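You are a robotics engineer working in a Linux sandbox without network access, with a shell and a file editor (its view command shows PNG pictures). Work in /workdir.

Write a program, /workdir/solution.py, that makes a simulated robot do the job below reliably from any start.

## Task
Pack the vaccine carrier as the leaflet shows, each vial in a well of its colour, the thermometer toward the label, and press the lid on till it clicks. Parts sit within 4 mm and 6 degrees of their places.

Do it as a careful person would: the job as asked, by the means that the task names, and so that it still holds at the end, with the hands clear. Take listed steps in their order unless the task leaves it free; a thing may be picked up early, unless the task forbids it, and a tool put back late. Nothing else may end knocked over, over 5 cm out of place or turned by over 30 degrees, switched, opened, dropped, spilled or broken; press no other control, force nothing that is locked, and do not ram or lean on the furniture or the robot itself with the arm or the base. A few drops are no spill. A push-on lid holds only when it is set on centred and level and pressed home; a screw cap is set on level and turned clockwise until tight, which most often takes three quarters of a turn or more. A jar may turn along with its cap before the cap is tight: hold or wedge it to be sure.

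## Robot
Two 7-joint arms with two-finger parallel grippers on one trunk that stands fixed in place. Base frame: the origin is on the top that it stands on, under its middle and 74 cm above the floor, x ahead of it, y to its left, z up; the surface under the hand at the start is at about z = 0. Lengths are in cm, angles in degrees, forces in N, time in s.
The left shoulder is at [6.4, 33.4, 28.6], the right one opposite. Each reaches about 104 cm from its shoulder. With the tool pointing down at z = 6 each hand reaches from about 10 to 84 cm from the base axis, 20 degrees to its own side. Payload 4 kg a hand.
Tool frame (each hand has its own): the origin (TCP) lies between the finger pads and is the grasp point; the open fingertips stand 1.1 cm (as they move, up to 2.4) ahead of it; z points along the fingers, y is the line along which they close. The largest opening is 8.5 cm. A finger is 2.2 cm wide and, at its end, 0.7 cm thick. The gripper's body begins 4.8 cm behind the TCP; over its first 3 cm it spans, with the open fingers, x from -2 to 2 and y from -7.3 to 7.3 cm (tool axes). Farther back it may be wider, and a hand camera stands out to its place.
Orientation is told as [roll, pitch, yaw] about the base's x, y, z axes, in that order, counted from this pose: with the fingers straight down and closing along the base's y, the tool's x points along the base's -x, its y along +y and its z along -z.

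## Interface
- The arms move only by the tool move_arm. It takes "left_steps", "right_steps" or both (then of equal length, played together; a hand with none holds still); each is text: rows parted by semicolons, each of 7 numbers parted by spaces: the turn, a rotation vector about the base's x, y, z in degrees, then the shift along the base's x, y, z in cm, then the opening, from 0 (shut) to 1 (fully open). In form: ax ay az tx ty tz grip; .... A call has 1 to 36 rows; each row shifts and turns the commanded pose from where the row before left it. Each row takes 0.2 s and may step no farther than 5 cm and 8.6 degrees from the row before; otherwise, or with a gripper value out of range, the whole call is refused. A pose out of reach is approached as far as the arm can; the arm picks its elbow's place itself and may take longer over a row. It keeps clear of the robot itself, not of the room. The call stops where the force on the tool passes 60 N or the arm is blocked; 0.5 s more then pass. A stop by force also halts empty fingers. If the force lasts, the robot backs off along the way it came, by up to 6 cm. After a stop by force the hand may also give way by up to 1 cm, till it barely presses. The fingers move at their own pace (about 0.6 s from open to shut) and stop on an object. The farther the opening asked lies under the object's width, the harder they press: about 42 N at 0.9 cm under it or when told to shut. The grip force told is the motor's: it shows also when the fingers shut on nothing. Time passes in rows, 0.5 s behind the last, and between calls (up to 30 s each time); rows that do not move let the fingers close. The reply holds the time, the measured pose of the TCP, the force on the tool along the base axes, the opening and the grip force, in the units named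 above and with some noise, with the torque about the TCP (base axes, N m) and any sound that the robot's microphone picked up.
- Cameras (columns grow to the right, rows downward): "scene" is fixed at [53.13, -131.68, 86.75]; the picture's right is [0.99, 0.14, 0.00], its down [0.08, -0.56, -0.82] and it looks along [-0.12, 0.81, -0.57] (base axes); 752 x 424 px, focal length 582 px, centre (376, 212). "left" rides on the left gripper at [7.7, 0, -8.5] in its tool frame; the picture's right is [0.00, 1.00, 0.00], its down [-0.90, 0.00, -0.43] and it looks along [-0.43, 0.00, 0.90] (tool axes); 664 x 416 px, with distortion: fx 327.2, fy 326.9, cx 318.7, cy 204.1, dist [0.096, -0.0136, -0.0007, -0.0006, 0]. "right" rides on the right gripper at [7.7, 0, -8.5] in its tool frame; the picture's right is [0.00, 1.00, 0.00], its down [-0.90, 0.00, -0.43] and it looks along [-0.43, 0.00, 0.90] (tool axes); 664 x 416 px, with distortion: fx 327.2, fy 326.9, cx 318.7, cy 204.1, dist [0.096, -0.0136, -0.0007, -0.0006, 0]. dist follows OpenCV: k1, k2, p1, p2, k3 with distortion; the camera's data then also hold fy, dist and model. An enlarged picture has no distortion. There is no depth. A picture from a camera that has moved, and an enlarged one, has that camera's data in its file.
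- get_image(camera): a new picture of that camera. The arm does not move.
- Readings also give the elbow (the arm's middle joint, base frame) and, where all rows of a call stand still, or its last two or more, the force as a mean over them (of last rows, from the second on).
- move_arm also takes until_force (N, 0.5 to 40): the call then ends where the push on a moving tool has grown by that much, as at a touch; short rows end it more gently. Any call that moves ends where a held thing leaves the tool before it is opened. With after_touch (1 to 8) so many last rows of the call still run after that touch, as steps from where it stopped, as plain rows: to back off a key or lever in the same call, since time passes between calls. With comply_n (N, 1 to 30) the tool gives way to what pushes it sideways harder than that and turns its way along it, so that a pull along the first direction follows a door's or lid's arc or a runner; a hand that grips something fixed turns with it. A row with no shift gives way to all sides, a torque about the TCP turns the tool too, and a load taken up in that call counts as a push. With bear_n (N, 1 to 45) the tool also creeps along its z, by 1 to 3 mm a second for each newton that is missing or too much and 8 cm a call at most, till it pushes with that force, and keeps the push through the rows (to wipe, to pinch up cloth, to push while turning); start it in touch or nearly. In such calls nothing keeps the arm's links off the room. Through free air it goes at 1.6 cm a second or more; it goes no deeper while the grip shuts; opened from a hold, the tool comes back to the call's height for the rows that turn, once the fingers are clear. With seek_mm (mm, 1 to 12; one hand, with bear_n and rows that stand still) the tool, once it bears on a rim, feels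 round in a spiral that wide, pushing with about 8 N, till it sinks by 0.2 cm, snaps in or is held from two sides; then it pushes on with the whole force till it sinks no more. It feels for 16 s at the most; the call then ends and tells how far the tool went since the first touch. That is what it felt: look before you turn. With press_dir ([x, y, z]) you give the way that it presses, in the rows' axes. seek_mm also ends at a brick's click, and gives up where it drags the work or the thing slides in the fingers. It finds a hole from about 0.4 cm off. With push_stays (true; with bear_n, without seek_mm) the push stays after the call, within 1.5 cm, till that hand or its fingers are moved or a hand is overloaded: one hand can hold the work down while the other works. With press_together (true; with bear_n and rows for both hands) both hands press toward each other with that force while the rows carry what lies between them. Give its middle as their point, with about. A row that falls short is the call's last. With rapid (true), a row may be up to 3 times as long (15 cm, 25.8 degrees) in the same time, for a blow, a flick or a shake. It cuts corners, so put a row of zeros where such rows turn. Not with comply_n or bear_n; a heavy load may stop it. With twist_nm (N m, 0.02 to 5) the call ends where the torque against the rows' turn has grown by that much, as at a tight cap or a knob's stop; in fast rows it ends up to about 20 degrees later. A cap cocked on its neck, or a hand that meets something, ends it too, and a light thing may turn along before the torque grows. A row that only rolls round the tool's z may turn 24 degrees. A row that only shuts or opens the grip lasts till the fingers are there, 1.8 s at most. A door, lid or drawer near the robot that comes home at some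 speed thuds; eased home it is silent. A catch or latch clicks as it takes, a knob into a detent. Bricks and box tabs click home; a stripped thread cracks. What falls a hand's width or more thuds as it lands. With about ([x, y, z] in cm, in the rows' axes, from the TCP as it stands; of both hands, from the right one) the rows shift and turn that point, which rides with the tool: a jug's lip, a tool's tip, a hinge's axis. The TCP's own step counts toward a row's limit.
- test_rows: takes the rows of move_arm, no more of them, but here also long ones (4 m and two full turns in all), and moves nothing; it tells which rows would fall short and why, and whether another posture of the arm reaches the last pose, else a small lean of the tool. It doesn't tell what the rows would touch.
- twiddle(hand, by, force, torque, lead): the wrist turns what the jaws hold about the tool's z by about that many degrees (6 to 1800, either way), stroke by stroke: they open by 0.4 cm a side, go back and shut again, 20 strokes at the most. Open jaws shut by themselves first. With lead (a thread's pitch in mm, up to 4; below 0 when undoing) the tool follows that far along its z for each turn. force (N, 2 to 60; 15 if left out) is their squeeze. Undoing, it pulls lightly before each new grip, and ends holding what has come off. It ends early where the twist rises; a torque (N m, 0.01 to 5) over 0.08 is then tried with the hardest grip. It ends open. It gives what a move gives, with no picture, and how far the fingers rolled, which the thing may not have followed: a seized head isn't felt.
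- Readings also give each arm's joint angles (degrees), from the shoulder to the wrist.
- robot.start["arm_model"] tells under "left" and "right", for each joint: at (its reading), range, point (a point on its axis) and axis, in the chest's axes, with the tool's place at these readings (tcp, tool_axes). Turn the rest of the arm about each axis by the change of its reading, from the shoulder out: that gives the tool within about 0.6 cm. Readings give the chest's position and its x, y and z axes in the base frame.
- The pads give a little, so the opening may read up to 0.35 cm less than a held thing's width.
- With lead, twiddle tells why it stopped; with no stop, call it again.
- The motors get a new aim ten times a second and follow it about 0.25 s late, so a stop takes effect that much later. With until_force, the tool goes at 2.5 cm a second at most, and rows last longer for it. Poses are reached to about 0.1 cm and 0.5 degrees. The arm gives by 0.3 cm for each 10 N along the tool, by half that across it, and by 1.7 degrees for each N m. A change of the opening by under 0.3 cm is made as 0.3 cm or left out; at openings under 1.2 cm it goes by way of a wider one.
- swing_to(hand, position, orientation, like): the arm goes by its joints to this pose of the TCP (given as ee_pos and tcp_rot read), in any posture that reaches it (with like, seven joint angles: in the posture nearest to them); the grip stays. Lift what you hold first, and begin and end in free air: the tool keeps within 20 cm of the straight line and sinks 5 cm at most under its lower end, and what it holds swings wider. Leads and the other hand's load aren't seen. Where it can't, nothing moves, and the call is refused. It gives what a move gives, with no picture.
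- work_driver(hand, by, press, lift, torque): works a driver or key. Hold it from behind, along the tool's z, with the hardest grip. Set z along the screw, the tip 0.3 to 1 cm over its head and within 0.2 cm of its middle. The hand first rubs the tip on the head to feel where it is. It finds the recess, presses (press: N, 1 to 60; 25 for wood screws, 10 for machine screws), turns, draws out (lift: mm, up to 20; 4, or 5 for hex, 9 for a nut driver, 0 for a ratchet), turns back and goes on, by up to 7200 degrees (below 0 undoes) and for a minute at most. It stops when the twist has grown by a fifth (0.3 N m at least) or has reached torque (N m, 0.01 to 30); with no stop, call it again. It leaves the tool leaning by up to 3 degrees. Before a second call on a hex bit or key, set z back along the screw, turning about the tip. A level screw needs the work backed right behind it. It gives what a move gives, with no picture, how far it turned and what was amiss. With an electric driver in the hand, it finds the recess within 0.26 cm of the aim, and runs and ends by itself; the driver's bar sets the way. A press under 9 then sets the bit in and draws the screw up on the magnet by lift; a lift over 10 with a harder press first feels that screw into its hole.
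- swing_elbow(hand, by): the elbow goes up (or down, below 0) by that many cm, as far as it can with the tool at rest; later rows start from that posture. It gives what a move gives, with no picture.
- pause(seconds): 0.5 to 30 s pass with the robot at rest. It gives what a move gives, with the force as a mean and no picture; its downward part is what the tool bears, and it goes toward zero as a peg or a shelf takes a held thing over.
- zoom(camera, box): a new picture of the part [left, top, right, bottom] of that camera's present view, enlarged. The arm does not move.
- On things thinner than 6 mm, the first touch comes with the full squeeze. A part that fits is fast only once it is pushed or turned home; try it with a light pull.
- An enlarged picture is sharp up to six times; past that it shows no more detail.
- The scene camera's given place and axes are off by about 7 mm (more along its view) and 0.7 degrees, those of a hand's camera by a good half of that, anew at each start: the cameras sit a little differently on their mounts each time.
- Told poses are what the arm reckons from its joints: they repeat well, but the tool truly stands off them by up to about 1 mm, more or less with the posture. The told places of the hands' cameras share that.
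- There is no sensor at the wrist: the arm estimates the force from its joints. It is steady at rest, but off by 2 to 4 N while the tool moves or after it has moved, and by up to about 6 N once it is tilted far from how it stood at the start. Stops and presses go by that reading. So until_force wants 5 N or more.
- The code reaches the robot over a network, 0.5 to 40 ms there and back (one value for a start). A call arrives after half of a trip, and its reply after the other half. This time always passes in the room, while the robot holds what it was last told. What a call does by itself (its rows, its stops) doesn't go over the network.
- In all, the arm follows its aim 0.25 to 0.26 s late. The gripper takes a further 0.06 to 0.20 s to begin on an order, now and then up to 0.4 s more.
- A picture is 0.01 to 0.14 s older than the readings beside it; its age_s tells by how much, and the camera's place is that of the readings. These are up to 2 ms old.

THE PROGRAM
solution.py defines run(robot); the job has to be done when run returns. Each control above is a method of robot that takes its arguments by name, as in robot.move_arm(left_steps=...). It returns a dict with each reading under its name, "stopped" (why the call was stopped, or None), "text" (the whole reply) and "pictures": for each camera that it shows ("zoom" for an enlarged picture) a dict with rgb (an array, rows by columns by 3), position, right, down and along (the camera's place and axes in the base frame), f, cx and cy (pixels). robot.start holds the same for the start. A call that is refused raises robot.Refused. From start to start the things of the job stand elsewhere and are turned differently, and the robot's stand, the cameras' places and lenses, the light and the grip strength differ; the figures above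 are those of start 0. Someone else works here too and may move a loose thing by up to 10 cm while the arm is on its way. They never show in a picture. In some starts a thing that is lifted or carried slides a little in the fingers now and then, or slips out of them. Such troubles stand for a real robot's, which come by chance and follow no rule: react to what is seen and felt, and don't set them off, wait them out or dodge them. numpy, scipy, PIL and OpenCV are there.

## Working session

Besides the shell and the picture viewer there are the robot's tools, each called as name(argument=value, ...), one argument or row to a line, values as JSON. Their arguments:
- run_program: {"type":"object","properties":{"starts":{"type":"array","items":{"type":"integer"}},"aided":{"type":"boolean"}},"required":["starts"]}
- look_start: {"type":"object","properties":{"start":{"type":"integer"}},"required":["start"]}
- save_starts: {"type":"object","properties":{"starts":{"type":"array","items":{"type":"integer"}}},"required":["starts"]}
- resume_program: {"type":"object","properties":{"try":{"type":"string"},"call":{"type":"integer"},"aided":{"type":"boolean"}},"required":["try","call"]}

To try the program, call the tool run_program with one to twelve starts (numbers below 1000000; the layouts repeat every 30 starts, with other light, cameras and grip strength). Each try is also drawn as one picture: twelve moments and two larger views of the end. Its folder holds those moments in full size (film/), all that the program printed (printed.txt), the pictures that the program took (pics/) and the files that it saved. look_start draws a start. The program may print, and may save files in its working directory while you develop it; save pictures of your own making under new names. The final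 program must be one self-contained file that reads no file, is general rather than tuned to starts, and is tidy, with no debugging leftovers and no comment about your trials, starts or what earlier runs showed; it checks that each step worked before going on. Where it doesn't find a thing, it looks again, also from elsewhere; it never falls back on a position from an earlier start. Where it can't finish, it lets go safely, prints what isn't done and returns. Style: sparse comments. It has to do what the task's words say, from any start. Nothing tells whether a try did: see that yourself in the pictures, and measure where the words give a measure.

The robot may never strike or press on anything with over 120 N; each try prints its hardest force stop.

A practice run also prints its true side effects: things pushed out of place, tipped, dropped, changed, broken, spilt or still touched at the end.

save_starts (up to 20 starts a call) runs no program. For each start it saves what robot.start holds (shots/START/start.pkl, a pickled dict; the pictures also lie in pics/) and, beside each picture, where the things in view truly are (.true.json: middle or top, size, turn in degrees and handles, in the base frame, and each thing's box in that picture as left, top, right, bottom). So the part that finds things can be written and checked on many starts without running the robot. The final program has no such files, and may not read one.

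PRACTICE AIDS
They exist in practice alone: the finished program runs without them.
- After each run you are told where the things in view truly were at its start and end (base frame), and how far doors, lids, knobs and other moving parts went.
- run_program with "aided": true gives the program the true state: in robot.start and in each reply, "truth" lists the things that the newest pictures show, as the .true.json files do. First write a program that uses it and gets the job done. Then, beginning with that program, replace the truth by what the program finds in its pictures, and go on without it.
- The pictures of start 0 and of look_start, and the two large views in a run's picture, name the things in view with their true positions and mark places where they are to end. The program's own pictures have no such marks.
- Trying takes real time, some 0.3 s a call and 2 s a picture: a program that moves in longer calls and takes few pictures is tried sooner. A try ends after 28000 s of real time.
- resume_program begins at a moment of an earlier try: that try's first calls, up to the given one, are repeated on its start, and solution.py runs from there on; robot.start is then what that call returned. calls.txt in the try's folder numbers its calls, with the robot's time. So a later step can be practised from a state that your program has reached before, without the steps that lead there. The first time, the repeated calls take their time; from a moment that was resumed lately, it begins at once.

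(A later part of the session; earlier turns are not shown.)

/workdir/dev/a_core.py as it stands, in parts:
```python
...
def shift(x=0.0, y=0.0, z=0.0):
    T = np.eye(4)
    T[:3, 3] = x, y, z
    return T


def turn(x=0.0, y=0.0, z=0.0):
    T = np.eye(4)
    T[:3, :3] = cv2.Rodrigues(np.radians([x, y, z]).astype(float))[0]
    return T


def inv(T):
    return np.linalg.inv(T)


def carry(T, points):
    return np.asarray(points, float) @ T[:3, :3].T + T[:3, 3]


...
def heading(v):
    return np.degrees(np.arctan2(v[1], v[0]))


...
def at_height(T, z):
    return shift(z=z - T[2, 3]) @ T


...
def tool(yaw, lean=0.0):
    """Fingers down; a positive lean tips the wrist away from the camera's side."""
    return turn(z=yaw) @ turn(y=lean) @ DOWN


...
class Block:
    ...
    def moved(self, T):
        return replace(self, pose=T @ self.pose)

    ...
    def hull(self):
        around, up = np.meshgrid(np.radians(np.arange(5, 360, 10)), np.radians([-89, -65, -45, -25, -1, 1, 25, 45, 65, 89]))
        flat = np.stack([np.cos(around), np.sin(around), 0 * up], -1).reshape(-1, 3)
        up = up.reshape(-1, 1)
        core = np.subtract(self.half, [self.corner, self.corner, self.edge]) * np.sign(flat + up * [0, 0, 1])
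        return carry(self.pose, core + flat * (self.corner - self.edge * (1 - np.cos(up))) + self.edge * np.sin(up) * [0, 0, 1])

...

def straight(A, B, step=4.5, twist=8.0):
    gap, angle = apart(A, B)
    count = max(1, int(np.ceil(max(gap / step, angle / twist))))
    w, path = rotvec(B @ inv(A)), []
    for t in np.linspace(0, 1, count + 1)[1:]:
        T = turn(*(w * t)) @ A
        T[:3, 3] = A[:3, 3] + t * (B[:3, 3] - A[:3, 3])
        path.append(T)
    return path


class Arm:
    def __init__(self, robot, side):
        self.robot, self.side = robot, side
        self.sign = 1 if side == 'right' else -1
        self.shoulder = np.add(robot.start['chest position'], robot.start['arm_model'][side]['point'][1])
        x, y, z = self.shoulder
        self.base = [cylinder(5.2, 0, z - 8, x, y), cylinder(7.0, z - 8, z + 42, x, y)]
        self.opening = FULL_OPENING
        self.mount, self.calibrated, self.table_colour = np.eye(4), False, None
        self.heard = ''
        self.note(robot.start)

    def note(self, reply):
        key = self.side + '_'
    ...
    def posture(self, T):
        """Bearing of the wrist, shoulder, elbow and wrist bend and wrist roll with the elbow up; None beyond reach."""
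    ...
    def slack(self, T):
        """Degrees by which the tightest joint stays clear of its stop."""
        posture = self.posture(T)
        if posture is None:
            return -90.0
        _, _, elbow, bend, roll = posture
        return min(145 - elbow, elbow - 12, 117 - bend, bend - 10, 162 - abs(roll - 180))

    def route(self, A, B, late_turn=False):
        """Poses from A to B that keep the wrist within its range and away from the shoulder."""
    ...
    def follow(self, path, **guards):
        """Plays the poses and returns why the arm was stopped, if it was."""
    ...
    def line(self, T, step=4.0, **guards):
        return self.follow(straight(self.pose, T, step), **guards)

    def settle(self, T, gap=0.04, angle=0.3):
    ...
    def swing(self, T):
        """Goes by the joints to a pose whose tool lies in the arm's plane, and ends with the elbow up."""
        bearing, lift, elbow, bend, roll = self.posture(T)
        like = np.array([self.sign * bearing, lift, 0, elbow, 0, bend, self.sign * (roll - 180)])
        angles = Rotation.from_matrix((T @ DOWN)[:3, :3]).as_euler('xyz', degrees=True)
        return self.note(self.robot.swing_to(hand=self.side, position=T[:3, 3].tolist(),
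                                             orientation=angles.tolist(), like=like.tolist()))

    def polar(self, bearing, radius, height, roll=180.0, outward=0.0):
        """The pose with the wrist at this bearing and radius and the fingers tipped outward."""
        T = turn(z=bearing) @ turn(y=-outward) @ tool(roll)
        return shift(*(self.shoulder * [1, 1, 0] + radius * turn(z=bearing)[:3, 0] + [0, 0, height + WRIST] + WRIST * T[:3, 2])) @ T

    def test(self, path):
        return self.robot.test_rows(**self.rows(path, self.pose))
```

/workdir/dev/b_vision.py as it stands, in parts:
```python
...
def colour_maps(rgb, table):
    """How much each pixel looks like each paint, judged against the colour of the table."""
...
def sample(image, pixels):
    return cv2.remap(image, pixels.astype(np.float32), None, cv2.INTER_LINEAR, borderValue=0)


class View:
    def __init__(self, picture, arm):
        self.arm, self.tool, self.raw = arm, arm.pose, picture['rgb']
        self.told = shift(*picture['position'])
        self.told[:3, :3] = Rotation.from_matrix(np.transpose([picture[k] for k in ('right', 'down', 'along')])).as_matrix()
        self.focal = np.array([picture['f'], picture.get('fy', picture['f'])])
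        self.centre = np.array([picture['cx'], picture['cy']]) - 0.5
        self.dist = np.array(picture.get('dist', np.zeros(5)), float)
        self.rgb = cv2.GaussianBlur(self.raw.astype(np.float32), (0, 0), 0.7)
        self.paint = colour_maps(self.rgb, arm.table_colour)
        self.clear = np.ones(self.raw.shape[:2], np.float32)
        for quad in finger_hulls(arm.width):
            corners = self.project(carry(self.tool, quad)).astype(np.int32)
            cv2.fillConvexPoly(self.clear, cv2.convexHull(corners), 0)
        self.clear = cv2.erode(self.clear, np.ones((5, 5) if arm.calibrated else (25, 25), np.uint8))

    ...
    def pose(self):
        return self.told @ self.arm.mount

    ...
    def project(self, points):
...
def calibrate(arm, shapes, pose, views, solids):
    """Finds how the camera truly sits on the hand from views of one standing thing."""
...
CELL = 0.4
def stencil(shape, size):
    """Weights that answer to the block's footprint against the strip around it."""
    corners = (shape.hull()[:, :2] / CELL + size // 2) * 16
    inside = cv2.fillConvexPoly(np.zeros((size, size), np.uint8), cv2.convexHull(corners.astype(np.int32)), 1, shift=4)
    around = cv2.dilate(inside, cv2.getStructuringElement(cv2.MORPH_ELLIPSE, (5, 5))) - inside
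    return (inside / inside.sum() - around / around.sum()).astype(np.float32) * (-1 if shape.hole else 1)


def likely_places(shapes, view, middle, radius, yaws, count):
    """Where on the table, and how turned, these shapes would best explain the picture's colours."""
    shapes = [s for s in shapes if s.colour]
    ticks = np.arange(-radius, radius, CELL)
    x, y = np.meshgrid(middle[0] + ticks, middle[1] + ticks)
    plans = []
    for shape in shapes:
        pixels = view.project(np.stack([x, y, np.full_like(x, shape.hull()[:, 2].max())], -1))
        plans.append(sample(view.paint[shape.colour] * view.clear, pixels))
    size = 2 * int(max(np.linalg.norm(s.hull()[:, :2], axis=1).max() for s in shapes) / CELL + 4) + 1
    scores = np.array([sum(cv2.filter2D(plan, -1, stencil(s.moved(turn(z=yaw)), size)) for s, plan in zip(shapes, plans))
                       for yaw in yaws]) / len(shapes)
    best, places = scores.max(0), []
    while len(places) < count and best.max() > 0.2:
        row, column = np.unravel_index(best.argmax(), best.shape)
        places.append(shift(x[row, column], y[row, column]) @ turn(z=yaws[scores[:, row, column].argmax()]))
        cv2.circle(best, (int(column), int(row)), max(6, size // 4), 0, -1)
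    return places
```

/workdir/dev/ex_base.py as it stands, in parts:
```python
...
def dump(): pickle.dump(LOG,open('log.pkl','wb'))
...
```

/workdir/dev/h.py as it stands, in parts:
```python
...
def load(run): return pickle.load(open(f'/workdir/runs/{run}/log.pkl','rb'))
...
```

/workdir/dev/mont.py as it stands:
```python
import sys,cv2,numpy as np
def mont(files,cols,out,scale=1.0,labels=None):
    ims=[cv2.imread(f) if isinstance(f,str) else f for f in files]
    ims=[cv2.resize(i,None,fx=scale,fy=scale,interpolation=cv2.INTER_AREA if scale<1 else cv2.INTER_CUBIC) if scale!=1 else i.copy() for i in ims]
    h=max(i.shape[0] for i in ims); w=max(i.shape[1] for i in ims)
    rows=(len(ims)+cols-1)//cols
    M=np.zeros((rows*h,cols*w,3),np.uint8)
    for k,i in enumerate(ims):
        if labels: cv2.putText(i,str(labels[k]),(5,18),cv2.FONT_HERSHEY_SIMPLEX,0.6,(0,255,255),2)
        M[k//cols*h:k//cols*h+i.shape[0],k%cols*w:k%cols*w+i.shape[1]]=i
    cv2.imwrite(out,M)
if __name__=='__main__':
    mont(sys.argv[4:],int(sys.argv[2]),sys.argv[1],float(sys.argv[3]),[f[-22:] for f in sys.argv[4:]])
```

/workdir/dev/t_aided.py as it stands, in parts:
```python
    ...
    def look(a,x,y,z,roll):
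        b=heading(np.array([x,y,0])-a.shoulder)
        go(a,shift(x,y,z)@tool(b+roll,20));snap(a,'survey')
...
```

```bash
cd /workdir/dev; python3 - <<'EOF'
s=open('b_vision.py').read()
a=s.index('def likely_places')
s=s[:a]+'''def likely_places(shapes, views, middle, radius, yaws, count):
    """Where, and how turned, these shapes would best explain the colours in all the pictures."""
    shapes = [s for s in shapes if s.colour]
    ticks = np.arange(-radius, radius, CELL)
    x, y = np.meshgrid(middle[0] + ticks, middle[1] + ticks)
    plans = []
    for shape in shapes:
        level = np.stack([x, y, np.full_like(x, middle[2] + shape.hull()[:, 2].max())], -1)
        layers = sum(sample(np.dstack([np.clip(v.paint[shape.colour], 0, 1) * v.clear, v.clear]), v.project(level)) for v in views)
        plans.append(layers[..., 0] / (layers[..., 1] + 0.3))
    size = 2 * int(max(np.linalg.norm(s.hull()[:, :2], axis=1).max() for s in shapes) / CELL + 4) + 1
    scores = np.array([sum(cv2.filter2D(plan, -1, stencil(s.moved(turn(z=yaw)), size)) for s, plan in zip(shapes, plans))
                       for yaw in yaws]) / len(shapes)
    best, places = scores.max(0), []
    while len(places) < count and best.max() > 0.08:
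        row, column = np.unravel_index(best.argmax(), best.shape)
        places.append(shift(x[row, column], y[row, column], middle[2]) @ turn(z=yaws[scores[:, row, column].argmax()]))
        cv2.circle(best, (int(column), int(row)), 5, 0, -1)
    return places
'''
s=s.replace('''class View:
    def __init__(self, picture, arm):
''','''def commonest(pixels):
    colour = np.median(pixels, axis=0)
    for share in (0.4, 0.25, 0.15):
        off = np.abs(np.log((pixels + 1) / colour)).max(1)
        colour = np.median(pixels[off <= max(share, np.percentile(off, 10))], axis=0)
    return colour.astype(np.float32)


class View:
    def __init__(self, picture, arm):
''')
s=s.replace('''        self.paint = colour_maps(self.rgb, arm.table_colour)
''','''        if arm.table_colour is None:
            arm.table_colour = commonest(self.rgb[:280:4, ::4].reshape(-1, 3))
        self.paint = colour_maps(self.rgb, arm.table_colour)
''')
open('b_vision.py','w').write(s)
s=open('a_core.py').read()
s=s.replace('''    def test(self, path):''','''    def look(self):
        reply = self.robot.get_image(camera=self.side)
        self.note(reply)
        return View(reply['pictures'][self.side], self)

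    def test(self, path):''')
open('a_core.py','w').write(s)
EOF
cat > build.py <<'EOF'
import sys,re
final='--final' in sys.argv
names=[a for a in sys.argv[1:] if not a.startswith('-')] or ['d_table','e_plan','f_job']
parts=['a_core','b_vision','c_things']+names+([] if final else ['z_dev'])
s=''.join(open(f'/workdir/dev/{p}.py').read() for p in parts)
if final: s=''.join(l for l in s.splitlines(True) if not l.rstrip().endswith('#D'))
compile(s,'solution','exec')
open('/workdir/solution.py','w').write(s);print(len(s.splitlines()),'lines')
EOF
cat > z_dev.py <<'EOF'


import pickle, time, traceback, sys
LOG = []
TRUTH = {}
def log(*a):
    with open('log.txt', 'a') as f:
        print(*[np.round(x, 2).tolist() if isinstance(x, np.ndarray) else round(float(x), 2) if isinstance(x, float) else x for x in a], file=f)
def _look(self):
    reply = self.robot.get_image(camera=self.side)
    self.note(reply)
    pic = dict(reply['pictures'][self.side]); pic['rgb'] = None
    tag = sys._getframe(1).f_code.co_name
    LOG.append(dict(tag=tag, cam=self.side, pic=pic, png=cv2.imencode('.png', reply['pictures'][self.side]['rgb'])[1], truth=reply.get('truth'), pose=self.pose.copy(), width=self.width, mount=self.mount.copy(), table=self.table_colour))
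    log('  #%d' % (len(LOG) - 1), tag, 't', reply['clock'], 'cpu', time.process_time())
    v = View(reply['pictures'][self.side], self); v.truth = reply.get('truth'); v.entry = LOG[-1]
    return v
Arm.look = _look
_run = run
def run(robot):
    try: _run(robot)
    except Exception:
        log(traceback.format_exc()); raise
    finally: pickle.dump(LOG, open('log.pkl', 'wb'))
EOF
cat > t_survey.py <<'EOF'

LENS, GAZE = np.array([7.7, 0, -8.5]), np.array([-0.43, 0, 0.903])
def run(robot):
    L, R = Arm(robot, 'left'), Arm(robot, 'right')
    def go(a, T):
        st = a.follow(a.route(a.pose, T)) or a.settle(T, .1, .5)
        if st: log('GO', st, a.joints, T[:3, 3])
    for a, b in ((R, -10), (L, -55)):
        home = a.polar(b, 34, 42, 100 if a.sign * a.joints[6] < 0 else 260)
        log(a.line(at_height(a.pose, 42)), a.line(shift(*(home[:3, 3] - a.pose[:3, 3])) @ a.pose), a.joints)
        log(a.swing(home), a.joints)
    go(L, L.polar(-55, 36, 36)); log(L.swing(L.polar(-55, 18, 63, 180, 80)))
    views = []
    for b, o in ((25, 12), (-15, 12), (-15, 40), (25, 40), (65, 40), (65, 12)):
        go(R, R.polar(b, 28, 40, 180, o)); views.append(R.look()); log(R.joints)
    C = likely_places(CARRIER, views, (35, -15, 0), 55, range(0, 90, 6), 1)[0]
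    f = calibrate(R, CARRIER, C, views, []); C = f.pose; log(C[:3, 3], heading(C[:3, 0]), f.seen, f.agreed)
    R.calibrated = True
    def vantage(a, p, d, bearing, lean):
        c = [shift(*p) @ tool(bearing + 180 + o, lean) @ shift(*-(LENS + d * GAZE)) for o in (0, 15, -15, 30, -30, 45, -45)]
        return next((T for T in c if a.slack(T) > 4), None)
    Ts = [vantage(R, carry(C, [0, 0, 9]), 44, heading(C[:3, 0]) + 90 * k, -10) for k in range(4)]
    Ts = sorted([T for T in Ts if T is not None], key=lambda T: R.posture(T)[4])
    Ts += [vantage(R, carry(C, [0, 0, 9]), 26, heading(C[:3, 3] - R.shoulder) + k, 10) for k in (90, -90)]
    for T in Ts:
        go(R, T); views.append(R.look()); log(R.joints, T[:3, 3])
    f = calibrate(R, CARRIER, C, views, []); C = f.pose; log(C[:3, 3], heading(C[:3, 0]), f.seen, f.agreed)
EOF
python3 build.py t_survey
```

```text
647 lines
```

run_program(
  starts=[0,3,7,11,12,18,20,21,22,27],
  aided=true,
)

```text
start 0: the program crashed; ended at 24 s after 12 calls; force stops 0; side effects: none; picture: runs/013_start0/film.png
truly, at the start (base frame, cm): ice pack middle [48.8, -23.4, 5.2], turned 51.0 degrees; ice pack middle [53.4, -27.2, 5.2], turned 51.0 degrees; ice pack middle [58.0, -57.1, 4.8], turned -44.0 degrees; ice pack middle [46.6, -50.0, 4.8], turned -49.0 degrees; vial insert middle [13.1, -7.0, 3.6], turned -28.0 degrees; vaccine vial middle [9.2, 2.5, 2.5], turned 22.0 degrees; vaccine vial middle [16.9, 14.0, 2.5], turned 66.0 degrees; diluent vial middle [13.7, -27.5, 2.5], turned -5.0 degrees; diluent vial middle [22.4, 1.5, 2.5], turned 18.0 degrees; thermometer middle [10.7, 9.1, 3.4], turned -14.0 degrees; foam pad middle [24.0, -42.3, 1.7], turned -159.0 degrees; carrier lid middle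 [43.5, 7.6, 4.6], turned -142.0 degrees; ice pack rack middle [55.7, -29.1, 1.3], turned -39.0 degrees; vaccine carrier middle [31.5, -18.0, 4.9], turned -45.0 degrees; leaflet middle [73.3, -18.6, 13.3], turned -53.0 degrees
truly, at the end (base frame, cm): ice pack middle [48.8, -23.4, 5.2], turned 51.0 degrees; ice pack middle [53.4, -27.2, 5.2], turned 51.0 degrees; ice pack middle [58.0, -57.1, 4.8], turned -44.0 degrees; ice pack middle [46.6, -50.0, 4.8], turned -49.0 degrees; vial insert middle [13.1, -7.0, 3.6], turned -28.0 degrees; vaccine vial middle [9.2, 2.5, 2.5], turned 22.0 degrees; vaccine vial middle [16.9, 14.0, 2.5], turned 66.0 degrees; diluent vial middle [13.7, -27.5, 2.5], turned -5.0 degrees; diluent vial middle [22.4, 1.5, 2.5], turned 18.0 degrees; thermometer middle [10.7, 9.1, 3.4], turned -14.0 degrees; foam pad middle [24.0, -42.3, 1.7], turned -159.0 degrees; carrier lid middle [43.5, 7.6, 4.6], turned -142.0 degrees; vaccine carrier middle [31.5, -18.0, 4.9], turned -45.0 degrees
Traceback (most recent call last):
  File "solution.py", line 644, in run
    try: _run(robot)
         ~~~~^^^^^^^
  File "solution.py", line 611, in run
    go(R, R.polar(b, 28, 40, 180, o)); views.append(R.look()); log(R.joints)
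                                                    ~~~~~~^^
  File "solution.py", line 634, in _look
    self.note(reply)
    ~~~~~~~~~^^^^^^^
  File "solution.py", line 226, in note
    self.pose = shift(*reply[key + 'ee_pos']) @ DOWN
                       ~~~~~^^^^^^^^^^^^^^^^
KeyError: 'right_ee_pos'

start 3: the program crashed; ended at 22 s after 13 calls; force stops 0; side effects: none; picture: runs/013_start3/film.png
truly, at the start (base frame, cm): ice pack middle [67.8, -39.0, 4.8], turned -148.0 degrees; ice pack middle [53.1, -41.0, 4.8], turned -54.0 degrees; ice pack middle [57.8, -25.3, 5.2], turned 52.0 degrees; ice pack middle [62.5, -29.0, 5.2], turned 52.0 degrees; vial insert middle [14.5, 2.6, 3.6], turned -22.0 degrees; vaccine vial middle [9.8, 11.6, 2.5], turned 162.0 degrees; vaccine vial middle [4.2, 22.2, 2.5], turned -133.0 degrees; diluent vial middle [32.7, 23.7, 2.5], turned -35.0 degrees; diluent vial middle [25.5, 20.4, 2.5], turned 32.0 degrees; thermometer middle [19.7, 11.2, 3.4], turned 41.0 degrees; foam pad middle [23.8, -33.3, 1.7], turned 45.0 degrees; carrier lid middle [44.1, 13.3, 4.6], turned -53.0 degrees; ice pack rack middle [55.4, -23.4, 1.3], turned -38.0 degrees; vaccine carrier middle [31.5, -11.0, 4.9], turned -45.0 degrees; leaflet middle [71.5, -11.8, 13.3], turned -50.0 degrees
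truly, at the end (base frame, cm): ice pack middle [67.8, -39.0, 4.8], turned -148.0 degrees; ice pack middle [53.1, -41.0, 4.8], turned -54.0 degrees; ice pack middle [57.8, -25.3, 5.2], turned 52.0 degrees; ice pack middle [62.5, -29.0, 5.2], turned 52.0 degrees; vial insert middle [14.5, 2.6, 3.6], turned -22.0 degrees; vaccine vial middle [9.8, 11.6, 2.5], turned 162.0 degrees; vaccine vial middle [4.2, 22.2, 2.5], turned -133.0 degrees; diluent vial middle [32.7, 23.7, 2.5], turned -35.0 degrees; diluent vial middle [25.5, 20.4, 2.5], turned 32.0 degrees; thermometer middle [19.7, 11.2, 3.4], turned 41.0 degrees; foam pad middle [23.8, -33.3, 1.7], turned 45.0 degrees; carrier lid middle [44.1, 13.3, 4.6], turned -53.0 degrees; vaccine carrier middle [31.5, -11.0, 4.9], turned -45.0 degrees; ice pack rack middle [55.4, -23.4, 1.3], turned -38.0 degrees
Traceback (most recent call last):
  File "solution.py", line 644, in run
    try: _run(robot)
         ~~~~^^^^^^^
  File "solution.py", line 611, in run
    go(R, R.polar(b, 28, 40, 180, o)); views.append(R.look()); log(R.joints)
                                                    ~~~~~~^^
  File "solution.py", line 634, in _look
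    self.note(reply)
    ~~~~~~~~~^^^^^^^
  File "solution.py", line 226, in note
    self.pose = shift(*reply[key + 'ee_pos']) @ DOWN
                       ~~~~~^^^^^^^^^^^^^^^^
KeyError: 'right_ee_pos'

start 7: the program crashed; ended at 23 s after 10 calls; force stops 0; side effects: none; picture: runs/013_start7/film.png
truly, at the start (base frame, cm): ice pack middle [50.1, -22.8, 5.2], turned 42.0 degrees; ice pack middle [67.8, -44.9, 4.8], turned -60.0 degrees; ice pack middle [58.1, -31.7, 5.2], turned 42.0 degrees; ice pack middle [60.1, -49.3, 4.8], turned 155.0 degrees; vial insert middle [13.0, -4.2, 3.6], turned 123.0 degrees; vaccine vial middle [24.7, 14.8, 2.5], turned 180.0 degrees; vaccine vial middle [53.2, -3.3, 2.5], turned -169.0 degrees; diluent vial middle [13.5, -29.4, 2.5], turned -42.0 degrees; diluent vial middle [33.5, 22.0, 2.5], turned -4.0 degrees; thermometer middle [17.4, 12.9, 3.4], turned -4.0 degrees; foam pad middle [41.5, -40.4, 1.7], turned 85.0 degrees; carrier lid middle [42.7, 9.2, 4.6], turned -43.0 degrees; vaccine carrier middle [31.5, -18.0, 4.9], turned -45.0 degrees; ice pack rack middle [56.1, -29.5, 1.3], turned -48.0 degrees; leaflet middle [73.6, -18.6, 13.3], turned -51.0 degrees
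truly, at the end (base frame, cm): ice pack middle [50.1, -22.8, 5.2], turned 42.0 degrees; ice pack middle [67.8, -44.9, 4.8], turned -60.0 degrees; ice pack middle [58.1, -31.7, 5.2], turned 42.0 degrees; ice pack middle [60.1, -49.3, 4.8], turned 155.0 degrees; vial insert middle [13.0, -4.2, 3.6], turned 123.0 degrees; vaccine vial middle [24.7, 14.8, 2.5], turned 180.0 degrees; vaccine vial middle [53.2, -3.3, 2.5], turned -169.0 degrees; diluent vial middle [13.5, -29.4, 2.5], turned -42.0 degrees; diluent vial middle [33.5, 22.0, 2.5], turned -4.0 degrees; thermometer middle [17.4, 12.9, 3.4], turned -4.0 degrees; foam pad middle [41.5, -40.4, 1.7], turned 85.0 degrees; carrier lid middle [42.7, 9.2, 4.6], turned -43.0 degrees; vaccine carrier middle [31.5, -18.0, 4.9], turned -45.0 degrees
Traceback (most recent call last):
  File "solution.py", line 644, in run
    try: _run(robot)
         ~~~~^^^^^^^
  File "solution.py", line 611, in run
    go(R, R.polar(b, 28, 40, 180, o)); views.append(R.look()); log(R.joints)
                                                    ~~~~~~^^
  File "solution.py", line 634, in _look
    self.note(reply)
    ~~~~~~~~~^^^^^^^
  File "solution.py", line 226, in note
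    self.pose = shift(*reply[key + 'ee_pos']) @ DOWN
                       ~~~~~^^^^^^^^^^^^^^^^
KeyError: 'right_ee_pos'

start 11: the program crashed; ended at 24 s after 13 calls; force stops 0; side effects: none; picture: runs/013_start11/film.png
truly, at the start (base frame, cm): ice pack middle [46.2, -26.7, 5.2], turned 38.0 degrees; ice pack middle [49.9, -31.5, 5.2], turned 38.0 degrees; ice pack middle [60.3, -53.7, 4.8], turned -146.0 degrees; ice pack middle [57.2, -41.0, 5.2], turned 38.0 degrees; vial insert middle [13.0, -7.5, 3.6], turned -47.0 degrees; vaccine vial middle [48.6, -14.3, 2.5], turned -19.0 degrees; diluent vial middle [8.0, 1.3, 2.5], turned -159.0 degrees; diluent vial middle [26.8, 3.6, 2.5], turned 46.0 degrees; thermometer middle [17.4, 4.4, 3.4], turned 45.0 degrees; foam pad middle [30.3, -45.6, 1.7], turned -79.0 degrees; carrier lid middle [41.1, 10.0, 4.6], turned -51.0 degrees; ice pack rack middle [51.7, -33.8, 1.3], turned -52.0 degrees; vaccine carrier middle [31.5, -18.0, 4.9], turned -45.0 degrees; leaflet middle [77.4, -23.7, 13.3], turned -53.0 degrees
truly, at the end (base frame, cm): ice pack middle [46.2, -26.7, 5.2], turned 38.0 degrees; ice pack middle [49.9, -31.5, 5.2], turned 38.0 degrees; ice pack middle [60.3, -53.7, 4.8], turned -146.0 degrees; ice pack middle [57.2, -41.0, 5.2], turned 38.0 degrees; vial insert middle [13.0, -7.5, 3.6], turned -47.0 degrees; vaccine vial middle [48.6, -14.3, 2.5], turned -19.0 degrees; vaccine vial middle [27.2, 20.6, 2.5], turned 151.0 degrees; diluent vial middle [8.0, 1.3, 2.5], turned -159.0 degrees; diluent vial middle [26.8, 3.6, 2.5], turned 46.0 degrees; thermometer middle [17.4, 4.4, 3.4], turned 45.0 degrees; foam pad middle [30.3, -45.6, 1.7], turned -79.0 degrees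; carrier lid middle [41.1, 10.0, 4.6], turned -51.0 degrees; vaccine carrier middle [31.5, -18.0, 4.9], turned -45.0 degrees; ice pack rack middle [51.7, -33.8, 1.3], turned -52.0 degrees
Traceback (most recent call last):
  File "solution.py", line 644, in run
    try: _run(robot)
         ~~~~^^^^^^^
  File "solution.py", line 611, in run
    go(R, R.polar(b, 28, 40, 180, o)); views.append(R.look()); log(R.joints)
                                                    ~~~~~~^^
  File "solution.py", line 634, in _look
    self.note(reply)
    ~~~~~~~~~^^^^^^^
  File "solution.py", line 226, in note
    self.pose = shift(*reply[key + 'ee_pos']) @ DOWN
                       ~~~~~^^^^^^^^^^^^^^^^
KeyError: 'right_ee_pos'

start 12: the program crashed; ended at 24 s after 11 calls; force stops 0; side effects: none; picture: runs/013_start12/film.png
truly, at the start (base frame, cm): ice pack middle [49.0, -25.0, 5.2], turned 49.0 degrees; ice pack middle [53.5, -29.0, 5.2], turned 49.0 degrees; ice pack middle [64.5, -51.4, 4.8], turned 70.0 degrees; ice pack middle [62.6, -36.9, 5.2], turned 49.0 degrees; vial insert middle [14.2, -9.7, 3.6], turned -43.0 degrees; vaccine vial middle [48.6, -4.9, 2.5], turned 133.0 degrees; vaccine vial middle [23.4, 17.7, 2.5], turned 77.0 degrees; diluent vial middle [8.8, -2.8, 2.5], turned -55.0 degrees; diluent vial middle [14.3, 17.8, 2.5], turned -150.0 degrees; thermometer middle [16.3, 0.5, 3.4], turned 23.0 degrees; foam pad middle [40.2, -41.3, 1.7], turned -71.0 degrees; carrier lid middle [43.8, 12.6, 4.6], turned 42.0 degrees; ice pack rack middle [55.8, -30.9, 1.3], turned -41.0 degrees; leaflet middle [76.7, -24.5, 13.3], turned -47.0 degrees; vaccine carrier middle [31.5, -18.0, 4.9], turned -45.0 degrees
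truly, at the end (base frame, cm): ice pack middle [49.0, -25.0, 5.2], turned 49.0 degrees; ice pack middle [53.5, -29.0, 5.2], turned 49.0 degrees; ice pack middle [64.5, -51.4, 4.8], turned 70.0 degrees; ice pack middle [62.6, -36.9, 5.2], turned 49.0 degrees; vial insert middle [14.2, -9.7, 3.6], turned -43.0 degrees; vaccine vial middle [48.6, -4.9, 2.5], turned 133.0 degrees; vaccine vial middle [23.4, 17.7, 2.5], turned 77.0 degrees; diluent vial middle [8.8, -2.8, 2.5], turned -55.0 degrees; diluent vial middle [14.3, 17.8, 2.5], turned -150.0 degrees; thermometer middle [16.3, 0.5, 3.4], turned 23.0 degrees; foam pad middle [40.2, -41.3, 1.7], turned -71.0 degrees; carrier lid middle [43.8, 12.6, 4.6], turned 42.0 degrees; vaccine carrier middle [31.5, -18.0, 4.9], turned -45.0 degrees
Traceback (most recent call last):
  File "solution.py", line 644, in run
    try: _run(robot)
         ~~~~^^^^^^^
  File "solution.py", line 611, in run
    go(R, R.polar(b, 28, 40, 180, o)); views.append(R.look()); log(R.joints)
                                                    ~~~~~~^^
  File "solution.py", line 634, in _look
    self.note(reply)
    ~~~~~~~~~^^^^^^^
  File "solution.py", line 226, in note
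    self.pose = shift(*reply[key + 'ee_pos']) @ DOWN
                       ~~~~~^^^^^^^^^^^^^^^^
KeyError: 'right_ee_pos'

start 18: the program crashed; ended at 24 s after 10 calls; force stops 0; side effects: none; picture: runs/013_start18/film.png
truly, at the start (base frame, cm): ice pack middle [40.1, -34.1, 5.2], turned -2.0 degrees; ice pack middle [55.5, -12.9, 4.8], turned 112.0 degrees; ice pack middle [39.7, -46.1, 5.2], turned -2.0 degrees; ice pack middle [26.3, -51.8, 4.8], turned -155.0 degrees; vial insert middle [20.4, 3.4, 3.6], turned 173.0 degrees; vaccine vial middle [37.9, -0.6, 2.5], turned -75.0 degrees; vaccine vial middle [48.7, -10.8, 2.5], turned -122.0 degrees; diluent vial middle [45.1, -4.9, 2.5], turned 65.0 degrees; diluent vial middle [63.7, -14.4, 2.5], turned -102.0 degrees; thermometer middle [36.6, 15.6, 3.4], turned -5.0 degrees; foam pad middle [24.1, -40.0, 1.7], turned 165.0 degrees; carrier lid middle [56.7, 11.6, 4.6], turned -7.0 degrees; leaflet middle [58.9, -45.2, 13.3], turned -96.0 degrees; ice pack rack middle [39.8, -43.1, 1.3], turned -92.0 degrees; vaccine carrier middle [29.5, -15.0, 4.9], turned -90.0 degrees
truly, at the end (base frame, cm): ice pack middle [40.1, -34.1, 5.2], turned -2.0 degrees; ice pack middle [55.5, -12.9, 4.8], turned 112.0 degrees; ice pack middle [39.7, -46.1, 5.2], turned -2.0 degrees; ice pack middle [26.3, -51.8, 4.8], turned -155.0 degrees; vial insert middle [20.4, 3.4, 3.6], turned 173.0 degrees; vaccine vial middle [37.9, -0.6, 2.5], turned -75.0 degrees; vaccine vial middle [48.7, -10.8, 2.5], turned -122.0 degrees; diluent vial middle [45.1, -4.9, 2.5], turned 65.0 degrees; diluent vial middle [63.7, -14.4, 2.5], turned -102.0 degrees; thermometer middle [36.6, 15.6, 3.4],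 turned -5.0 degrees; foam pad middle [24.1, -40.0, 1.7], turned 165.0 degrees; carrier lid middle [56.7, 11.6, 4.6], turned -7.0 degrees; vaccine carrier middle [29.5, -15.0, 4.9], turned -90.0 degrees
Traceback (most recent call last):
  File "solution.py", line 644, in run
    try: _run(robot)
         ~~~~^^^^^^^
  File "solution.py", line 611, in run
    go(R, R.polar(b, 28, 40, 180, o)); views.append(R.look()); log(R.joints)
                                                    ~~~~~~^^
  File "solution.py", line 634, in _look
    self.note(reply)
    ~~~~~~~~~^^^^^^^
  File "solution.py", line 226, in note
    self.pose = shift(*reply[key + 'ee_pos']) @ DOWN
                       ~~~~~^^^^^^^^^^^^^^^^
KeyError: 'right_ee_pos'

start 20: the program crashed; ended at 24 s after 10 calls; force stops 0; side effects: none; picture: runs/013_start20/film.png
truly, at the start (base frame, cm): ice pack middle [50.1, -21.8, 5.2], turned 42.0 degrees; ice pack middle [48.3, -45.0, 4.8], turned -113.0 degrees; ice pack middle [50.9, -29.0, 5.1], turned -140.0 degrees; ice pack middle [61.0, -51.8, 4.8], turned 74.0 degrees; vial insert middle [10.3, -7.1, 3.6], turned -54.0 degrees; vaccine vial middle [0.1, 12.2, 2.5], turned 33.0 degrees; vaccine vial middle [21.2, -28.9, 2.5], turned 171.0 degrees; diluent vial middle [26.0, 17.0, 2.5], turned 176.0 degrees; diluent vial middle [6.7, 12.5, 2.5], turned 158.0 degrees; thermometer middle [16.6, 3.4, 3.4], turned 40.0 degrees; foam pad middle [37.5, -39.1, 1.7], turned 45.0 degrees; carrier lid middle [41.3, 8.3, 4.6], turned -142.0 degrees; leaflet middle [73.6, -18.6, 13.3], turned -51.0 degrees; vaccine carrier middle [31.5, -18.0, 4.9], turned -45.0 degrees; ice pack rack middle [56.1, -28.5, 1.3], turned -48.0 degrees
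truly, at the end (base frame, cm): ice pack middle [50.1, -21.8, 5.2], turned 42.0 degrees; ice pack middle [48.3, -45.0, 4.8], turned -113.0 degrees; ice pack middle [50.9, -29.0, 5.1], turned -140.0 degrees; ice pack middle [61.0, -51.8, 4.8], turned 74.0 degrees; vial insert middle [10.3, -7.1, 3.6], turned -54.0 degrees; vaccine vial middle [0.1, 12.2, 2.5], turned 33.0 degrees; vaccine vial middle [21.2, -28.9, 2.5], turned 171.0 degrees; diluent vial middle [26.0, 17.0, 2.5], turned 176.0 degrees; diluent vial middle [6.7, 12.5, 2.5], turned 158.0 degrees; thermometer middle [16.6, 3.4, 3.4], turned 40.0 degrees; foam pad middle [37.5, -39.1, 1.7], turned 45.0 degrees; carrier lid middle [41.3, 8.3, 4.6], turned -142.0 degrees; vaccine carrier middle [31.5, -18.0, 4.9], turned -45.0 degrees
Traceback (most recent call last):
  File "solution.py", line 644, in run
    try: _run(robot)
         ~~~~^^^^^^^
  File "solution.py", line 611, in run
    go(R, R.polar(b, 28, 40, 180, o)); views.append(R.look()); log(R.joints)
                                                    ~~~~~~^^
  File "solution.py", line 634, in _look
    self.note(reply)
    ~~~~~~~~~^^^^^^^
  File "solution.py", line 226, in note
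    self.pose = shift(*reply[key + 'ee_pos']) @ DOWN
                       ~~~~~^^^^^^^^^^^^^^^^
KeyError: 'right_ee_pos'

start 21: the program crashed; ended at 22 s after 11 calls; force stops 0; side effects: none; picture: runs/013_start21/film.png
truly, at the start (base frame, cm): ice pack middle [39.7, -36.2, 5.2], turned -7.0 degrees; ice pack middle [39.0, -42.2, 5.2], turned -7.0 degrees; ice pack middle [38.3, -48.1, 5.2], turned -7.0 degrees; ice pack middle [25.7, -46.1, 4.8], turned -64.0 degrees; vial insert middle [20.0, 3.0, 3.6], turned -95.0 degrees; vaccine vial middle [43.5, 12.7, 2.5], turned -169.0 degrees; vaccine vial middle [49.6, 9.1, 2.5], turned 177.0 degrees; diluent vial middle [56.7, 6.4, 2.5], turned -167.0 degrees; diluent vial middle [18.6, 15.2, 2.5], turned -134.0 degrees; thermometer middle [35.6, 18.8, 3.4], turned -7.0 degrees; foam pad middle [25.4, -33.6, 1.7], turned -84.0 degrees; carrier lid middle [55.8, -9.4, 4.6], turned -101.0 degrees; vaccine carrier middle [29.5, -15.0, 4.9], turned -90.0 degrees; ice pack rack middle [38.6, -45.1, 1.3], turned -97.0 degrees; leaflet middle [58.6, -45.5, 13.3], turned -96.0 degrees
truly, at the end (base frame, cm): ice pack middle [39.7, -36.2, 5.2], turned -7.0 degrees; ice pack middle [39.0, -42.2, 5.2], turned -7.0 degrees; ice pack middle [38.3, -48.1, 5.2], turned -7.0 degrees; ice pack middle [25.7, -46.1, 4.8], turned -64.0 degrees; vial insert middle [20.0, 3.0, 3.6], turned -95.0 degrees; vaccine vial middle [43.5, 12.7, 2.5], turned -169.0 degrees; vaccine vial middle [49.6, 9.1, 2.5], turned 177.0 degrees; diluent vial middle [56.7, 6.4, 2.5], turned -167.0 degrees; diluent vial middle [18.6, 15.2, 2.5], turned -134.0 degrees; thermometer middle [35.6, 18.8, 3.4], turned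 -7.0 degrees; foam pad middle [25.4, -33.6, 1.7], turned -84.0 degrees; carrier lid middle [55.8, -9.4, 4.6], turned -101.0 degrees; vaccine carrier middle [29.5, -15.0, 4.9], turned -90.0 degrees
Traceback (most recent call last):
  File "solution.py", line 644, in run
    try: _run(robot)
         ~~~~^^^^^^^
  File "solution.py", line 611, in run
    go(R, R.polar(b, 28, 40, 180, o)); views.append(R.look()); log(R.joints)
                                                    ~~~~~~^^
  File "solution.py", line 634, in _look
    self.note(reply)
    ~~~~~~~~~^^^^^^^
  File "solution.py", line 226, in note
    self.pose = shift(*reply[key + 'ee_pos']) @ DOWN
                       ~~~~~^^^^^^^^^^^^^^^^
KeyError: 'right_ee_pos'

start 22: the program crashed; ended at 24 s after 12 calls; force stops 0; side effects: none; picture: runs/013_start22/film.png
truly, at the start (base frame, cm): ice pack middle [48.6, 0.5, 4.8], turned -121.0 degrees; ice pack middle [54.6, -21.3, 5.2], turned 40.0 degrees; ice pack middle [67.4, -26.6, 4.8], turned -49.0 degrees; ice pack middle [50.8, -38.3, 4.8], turned -6.0 degrees; vial insert middle [14.1, 1.6, 3.6], turned -50.0 degrees; vaccine vial middle [23.5, -25.5, 2.5], turned 100.0 degrees; vaccine vial middle [58.5, 10.9, 2.5], turned 28.0 degrees; diluent vial middle [9.7, -18.4, 2.5], turned -124.0 degrees; diluent vial middle [23.7, 7.2, 2.5], turned 35.0 degrees; thermometer middle [19.4, 12.2, 3.4], turned -4.0 degrees; foam pad middle [40.9, -29.1, 1.7], turned -102.0 degrees; carrier lid middle [37.3, 17.8, 4.6], turned 130.0 degrees; ice pack rack middle [56.5, -23.6, 1.3], turned -50.0 degrees; vaccine carrier middle [31.5, -11.0, 4.9], turned -45.0 degrees; leaflet middle [73.6, -11.6, 13.3], turned -51.0 degrees
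truly, at the end (base frame, cm): ice pack middle [48.6, 0.5, 4.8], turned -121.0 degrees; ice pack middle [54.6, -21.3, 5.2], turned 40.0 degrees; ice pack middle [67.4, -26.6, 4.8], turned -49.0 degrees; ice pack middle [50.8, -38.3, 4.8], turned -6.0 degrees; vial insert middle [14.1, 1.6, 3.6], turned -50.0 degrees; vaccine vial middle [23.5, -25.5, 2.5], turned 100.0 degrees; vaccine vial middle [58.5, 10.9, 2.5], turned 28.0 degrees; diluent vial middle [9.7, -18.4, 2.5], turned -124.0 degrees; diluent vial middle [23.7, 7.2, 2.5], turned 35.0 degrees; thermometer middle [19.4, 12.2, 3.4], turned -4.0 degrees; foam pad middle [40.9, -29.1, 1.7], turned -102.0 degrees; carrier lid middle [37.3, 17.8, 4.6], turned 130.0 degrees; vaccine carrier middle [31.5, -11.0, 4.9], turned -45.0 degrees; ice pack rack middle [56.5, -23.6, 1.3], turned -50.0 degrees
Traceback (most recent call last):
  File "solution.py", line 644, in run
    try: _run(robot)
         ~~~~^^^^^^^
  File "solution.py", line 611, in run
    go(R, R.polar(b, 28, 40, 180, o)); views.append(R.look()); log(R.joints)
                                                    ~~~~~~^^
  File "solution.py", line 634, in _look
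    self.note(reply)
    ~~~~~~~~~^^^^^^^
  File "solution.py", line 226, in note
    self.pose = shift(*reply[key + 'ee_pos']) @ DOWN
                       ~~~~~^^^^^^^^^^^^^^^^
KeyError: 'right_ee_pos'

start 27: the program crashed; ended at 23 s after 10 calls; force stops 0; side effects: none; picture: runs/013_start27/film.png
truly, at the start (base frame, cm): ice pack middle [17.3, -16.4, 4.8], turned 92.0 degrees; ice pack middle [43.0, -63.9, 4.8], turned 6.0 degrees; ice pack middle [43.0, -47.8, 5.2], turned 2.0 degrees; ice pack middle [43.3, -53.7, 5.2], turned 2.0 degrees; vial insert middle [21.7, -1.7, 3.6], turned -90.0 degrees; vaccine vial middle [50.5, 1.6, 2.5], turned 73.0 degrees; vaccine vial middle [27.2, 17.2, 2.5], turned -139.0 degrees; diluent vial middle [44.8, -4.0, 2.5], turned -143.0 degrees; diluent vial middle [53.6, 15.7, 2.5], turned 159.0 degrees; thermometer middle [48.7, 8.4, 3.4], turned -23.0 degrees; foam pad middle [24.6, -52.9, 1.7], turned -70.0 degrees; carrier lid middle [62.0, -13.3, 4.6], turned 178.0 degrees; leaflet middle [63.7, -51.5, 13.3], turned -97.0 degrees; ice pack rack middle [42.9, -44.8, 1.3], turned -88.0 degrees; vaccine carrier middle [34.5, -20.0, 4.9], turned -90.0 degrees
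truly, at the end (base frame, cm): ice pack middle [17.3, -16.4, 4.8], turned 92.0 degrees; ice pack middle [43.0, -63.9, 4.8], turned 6.0 degrees; ice pack middle [43.0, -47.8, 5.2], turned 2.0 degrees; ice pack middle [43.3, -53.7, 5.2], turned 2.0 degrees; vial insert middle [21.7, -1.7, 3.6], turned -90.0 degrees; vaccine vial middle [50.5, 1.6, 2.5], turned 73.0 degrees; vaccine vial middle [27.2, 17.2, 2.5], turned -139.0 degrees; diluent vial middle [44.8, -4.0, 2.5], turned -143.0 degrees; diluent vial middle [53.6, 15.7, 2.5], turned 159.0 degrees; thermometer middle [48.7, 8.4, 3.4], turned -23.0 degrees; foam pad middle [24.6, -52.9, 1.7], turned -70.0 degrees; carrier lid middle [62.0, -13.3, 4.6], turned 178.0 degrees; vaccine carrier middle [34.5, -20.0, 4.9], turned -90.0 degrees
Traceback (most recent call last):
  File "solution.py", line 644, in run
    try: _run(robot)
         ~~~~^^^^^^^
  File "solution.py", line 611, in run
    go(R, R.polar(b, 28, 40, 180, o)); views.append(R.look()); log(R.joints)
                                                    ~~~~~~^^
  File "solution.py", line 634, in _look
    self.note(reply)
    ~~~~~~~~~^^^^^^^
  File "solution.py", line 226, in note
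    self.pose = shift(*reply[key + 'ee_pos']) @ DOWN
                       ~~~~~^^^^^^^^^^^^^^^^
KeyError: 'right_ee_pos'
```

```bash
cd /workdir/dev
python3 - <<'EOF'
s=open('a_core.py').read()
s=s.replace('''        reply = self.robot.get_image(camera=self.side)
        self.note(reply)
        return View(reply['pictures'][self.side], self)
''','''        picture = self.robot.get_image(camera=self.side)['pictures'][self.side]
        self.pose = camera_pose(picture) @ inv(self.lens)
        return View(picture, self)
''')
s=s.replace('''        self.note(robot.start)
''','''        self.note(robot.start)
        self.lens = inv(self.pose) @ camera_pose(robot.start['pictures'][side])
''')
s=s.replace('''def straight(A, B''','''def camera_pose(picture):
    T = shift(*picture['position'])
    T[:3, :3] = Rotation.from_matrix(np.transpose([picture[k] for k in ('right', 'down', 'along')])).as_matrix()
    return T


def straight(A, B''')
open('a_core.py','w').write(s)
s=open('b_vision.py').read()
s=s.replace('''        self.told = shift(*picture['position'])
        self.told[:3, :3] = Rotation.from_matrix(np.transpose([picture[k] for k in ('right', 'down', 'along')])).as_matrix()
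''','''        self.told = camera_pose(picture)
''')
open('b_vision.py','w').write(s)
s=open('z_dev.py').read()
s=s.replace("    self.note(reply)\n","    self.pose = camera_pose(reply['pictures'][self.side]) @ inv(self.lens)\n").replace("reply['clock']","reply.get('clock')")
open('z_dev.py','w').write(s)
from h import *
for n in range(0,40,6):
    S=pickle.load(open(f'/workdir/shots/{n}/start.pkl','rb'))
    for sd in('left','right'):
        a=Arm(types.SimpleNamespace(start=S),sd);print(a.lens[:3,3].round(3),a.lens[:3,2].round(4),S['pictures'][sd]['f'],end=' | ')
    print()
EOF
python3 build.py t_survey
```

```text
[ 7.765  0.015 -8.434] [-4.306e-01  7.000e-04  9.025e-01] 327.2 | [ 7.75  -0.094 -8.47 ] [-4.308e-01  4.000e-04  9.024e-01] 327.2 | 
[ 7.64 -0.03 -8.45] [-4.307e-01 -3.000e-04  9.025e-01] 327.2 | [ 7.59  0.04 -8.44] [-4.301e-01  3.000e-04  9.028e-01] 327.2 | 
[ 7.61  0.09 -8.41] [-4.302e-01 -5.000e-04  9.027e-01] 327.2 | [ 7.74  0.14 -8.47] [-4.302e-01 -6.000e-04  9.027e-01] 327.2 | 
[ 7.61  -0.015 -8.41 ] [-0.4305  0.0017  0.9026] 327.2 | [ 7.64  0.11 -8.42] [-0.4308  0.0011  0.9024] 327.2 | 
[ 7.62  0.06 -8.48] [-4.312e-01  3.000e-04  9.023e-01] 327.2 | [ 7.735  0.122 -8.454] [-4.308e-01  8.000e-04  9.024e-01] 327.2 | 
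[ 7.62   0.041 -8.44 ] [-4.291e-01  9.000e-04  9.032e-01] 327.2 | [ 7.66  0.15 -8.45] [-4.295e-01  2.000e-04  9.031e-01] 327.2 | 
[ 7.75 -0.01 -8.42] [-4.305e-01 -5.000e-04  9.026e-01] 327.2 | [ 7.74  -0.078 -8.45 ] [-0.4307 -0.001   0.9025] 327.2 | 
653 lines
```

run_program(
  starts=[20],
  aided=true,
)

```text
start 20: the program ran to its end; ended at 71 s after 47 calls; force stops 0; side effects: none; picture: runs/014_start20/film.png
truly, at the start (base frame, cm): ice pack middle [50.1, -21.8, 5.2], turned 42.0 degrees; ice pack middle [48.3, -45.0, 4.8], turned -113.0 degrees; ice pack middle [50.9, -29.0, 5.1], turned -140.0 degrees; ice pack middle [61.0, -51.8, 4.8], turned 74.0 degrees; vial insert middle [10.3, -7.1, 3.6], turned -54.0 degrees; vaccine vial middle [0.1, 12.2, 2.5], turned 33.0 degrees; vaccine vial middle [21.2, -28.9, 2.5], turned 171.0 degrees; diluent vial middle [26.0, 17.0, 2.5], turned 176.0 degrees; diluent vial middle [6.7, 12.5, 2.5], turned 158.0 degrees; thermometer middle [16.6, 3.4, 3.4], turned 40.0 degrees; foam pad middle [37.5, -39.1, 1.7], turned 45.0 degrees; carrier lid middle [41.3, 8.3, 4.6], turned -142.0 degrees; leaflet middle [73.6, -18.6, 13.3], turned -51.0 degrees; vaccine carrier middle [31.5, -18.0, 4.9], turned -45.0 degrees; ice pack rack middle [56.1, -28.5, 1.3], turned -48.0 degrees
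truly, at the end (base frame, cm): ice pack middle [50.1, -21.8, 5.2], turned 42.0 degrees; ice pack middle [48.3, -45.0, 4.8], turned -113.0 degrees; ice pack middle [50.9, -29.0, 5.1], turned -140.0 degrees; ice pack middle [61.0, -51.8, 4.8], turned 74.0 degrees; vial insert middle [10.3, -7.1, 3.6], turned -54.0 degrees; vaccine vial middle [0.1, 12.2, 2.5], turned 33.0 degrees; vaccine vial middle [21.2, -28.9, 2.5], turned 171.0 degrees; diluent vial middle [26.0, 17.0, 2.5], turned 176.0 degrees; diluent vial middle [6.7, 12.5, 2.5], turned 158.0 degrees; thermometer middle [16.6, 3.4, 3.4], turned 40.0 degrees; foam pad middle [37.5, -39.1, 1.7], turned 45.0 degrees; carrier lid middle [41.3, 8.3, 4.6], turned -142.0 degrees; vaccine carrier middle [31.5, -18.0, 4.9], turned -45.0 degrees; ice pack rack middle [56.1, -28.5, 1.3], turned -48.0 degrees; leaflet middle [73.6, -18.6, 13.3], turned -51.0 degrees
```

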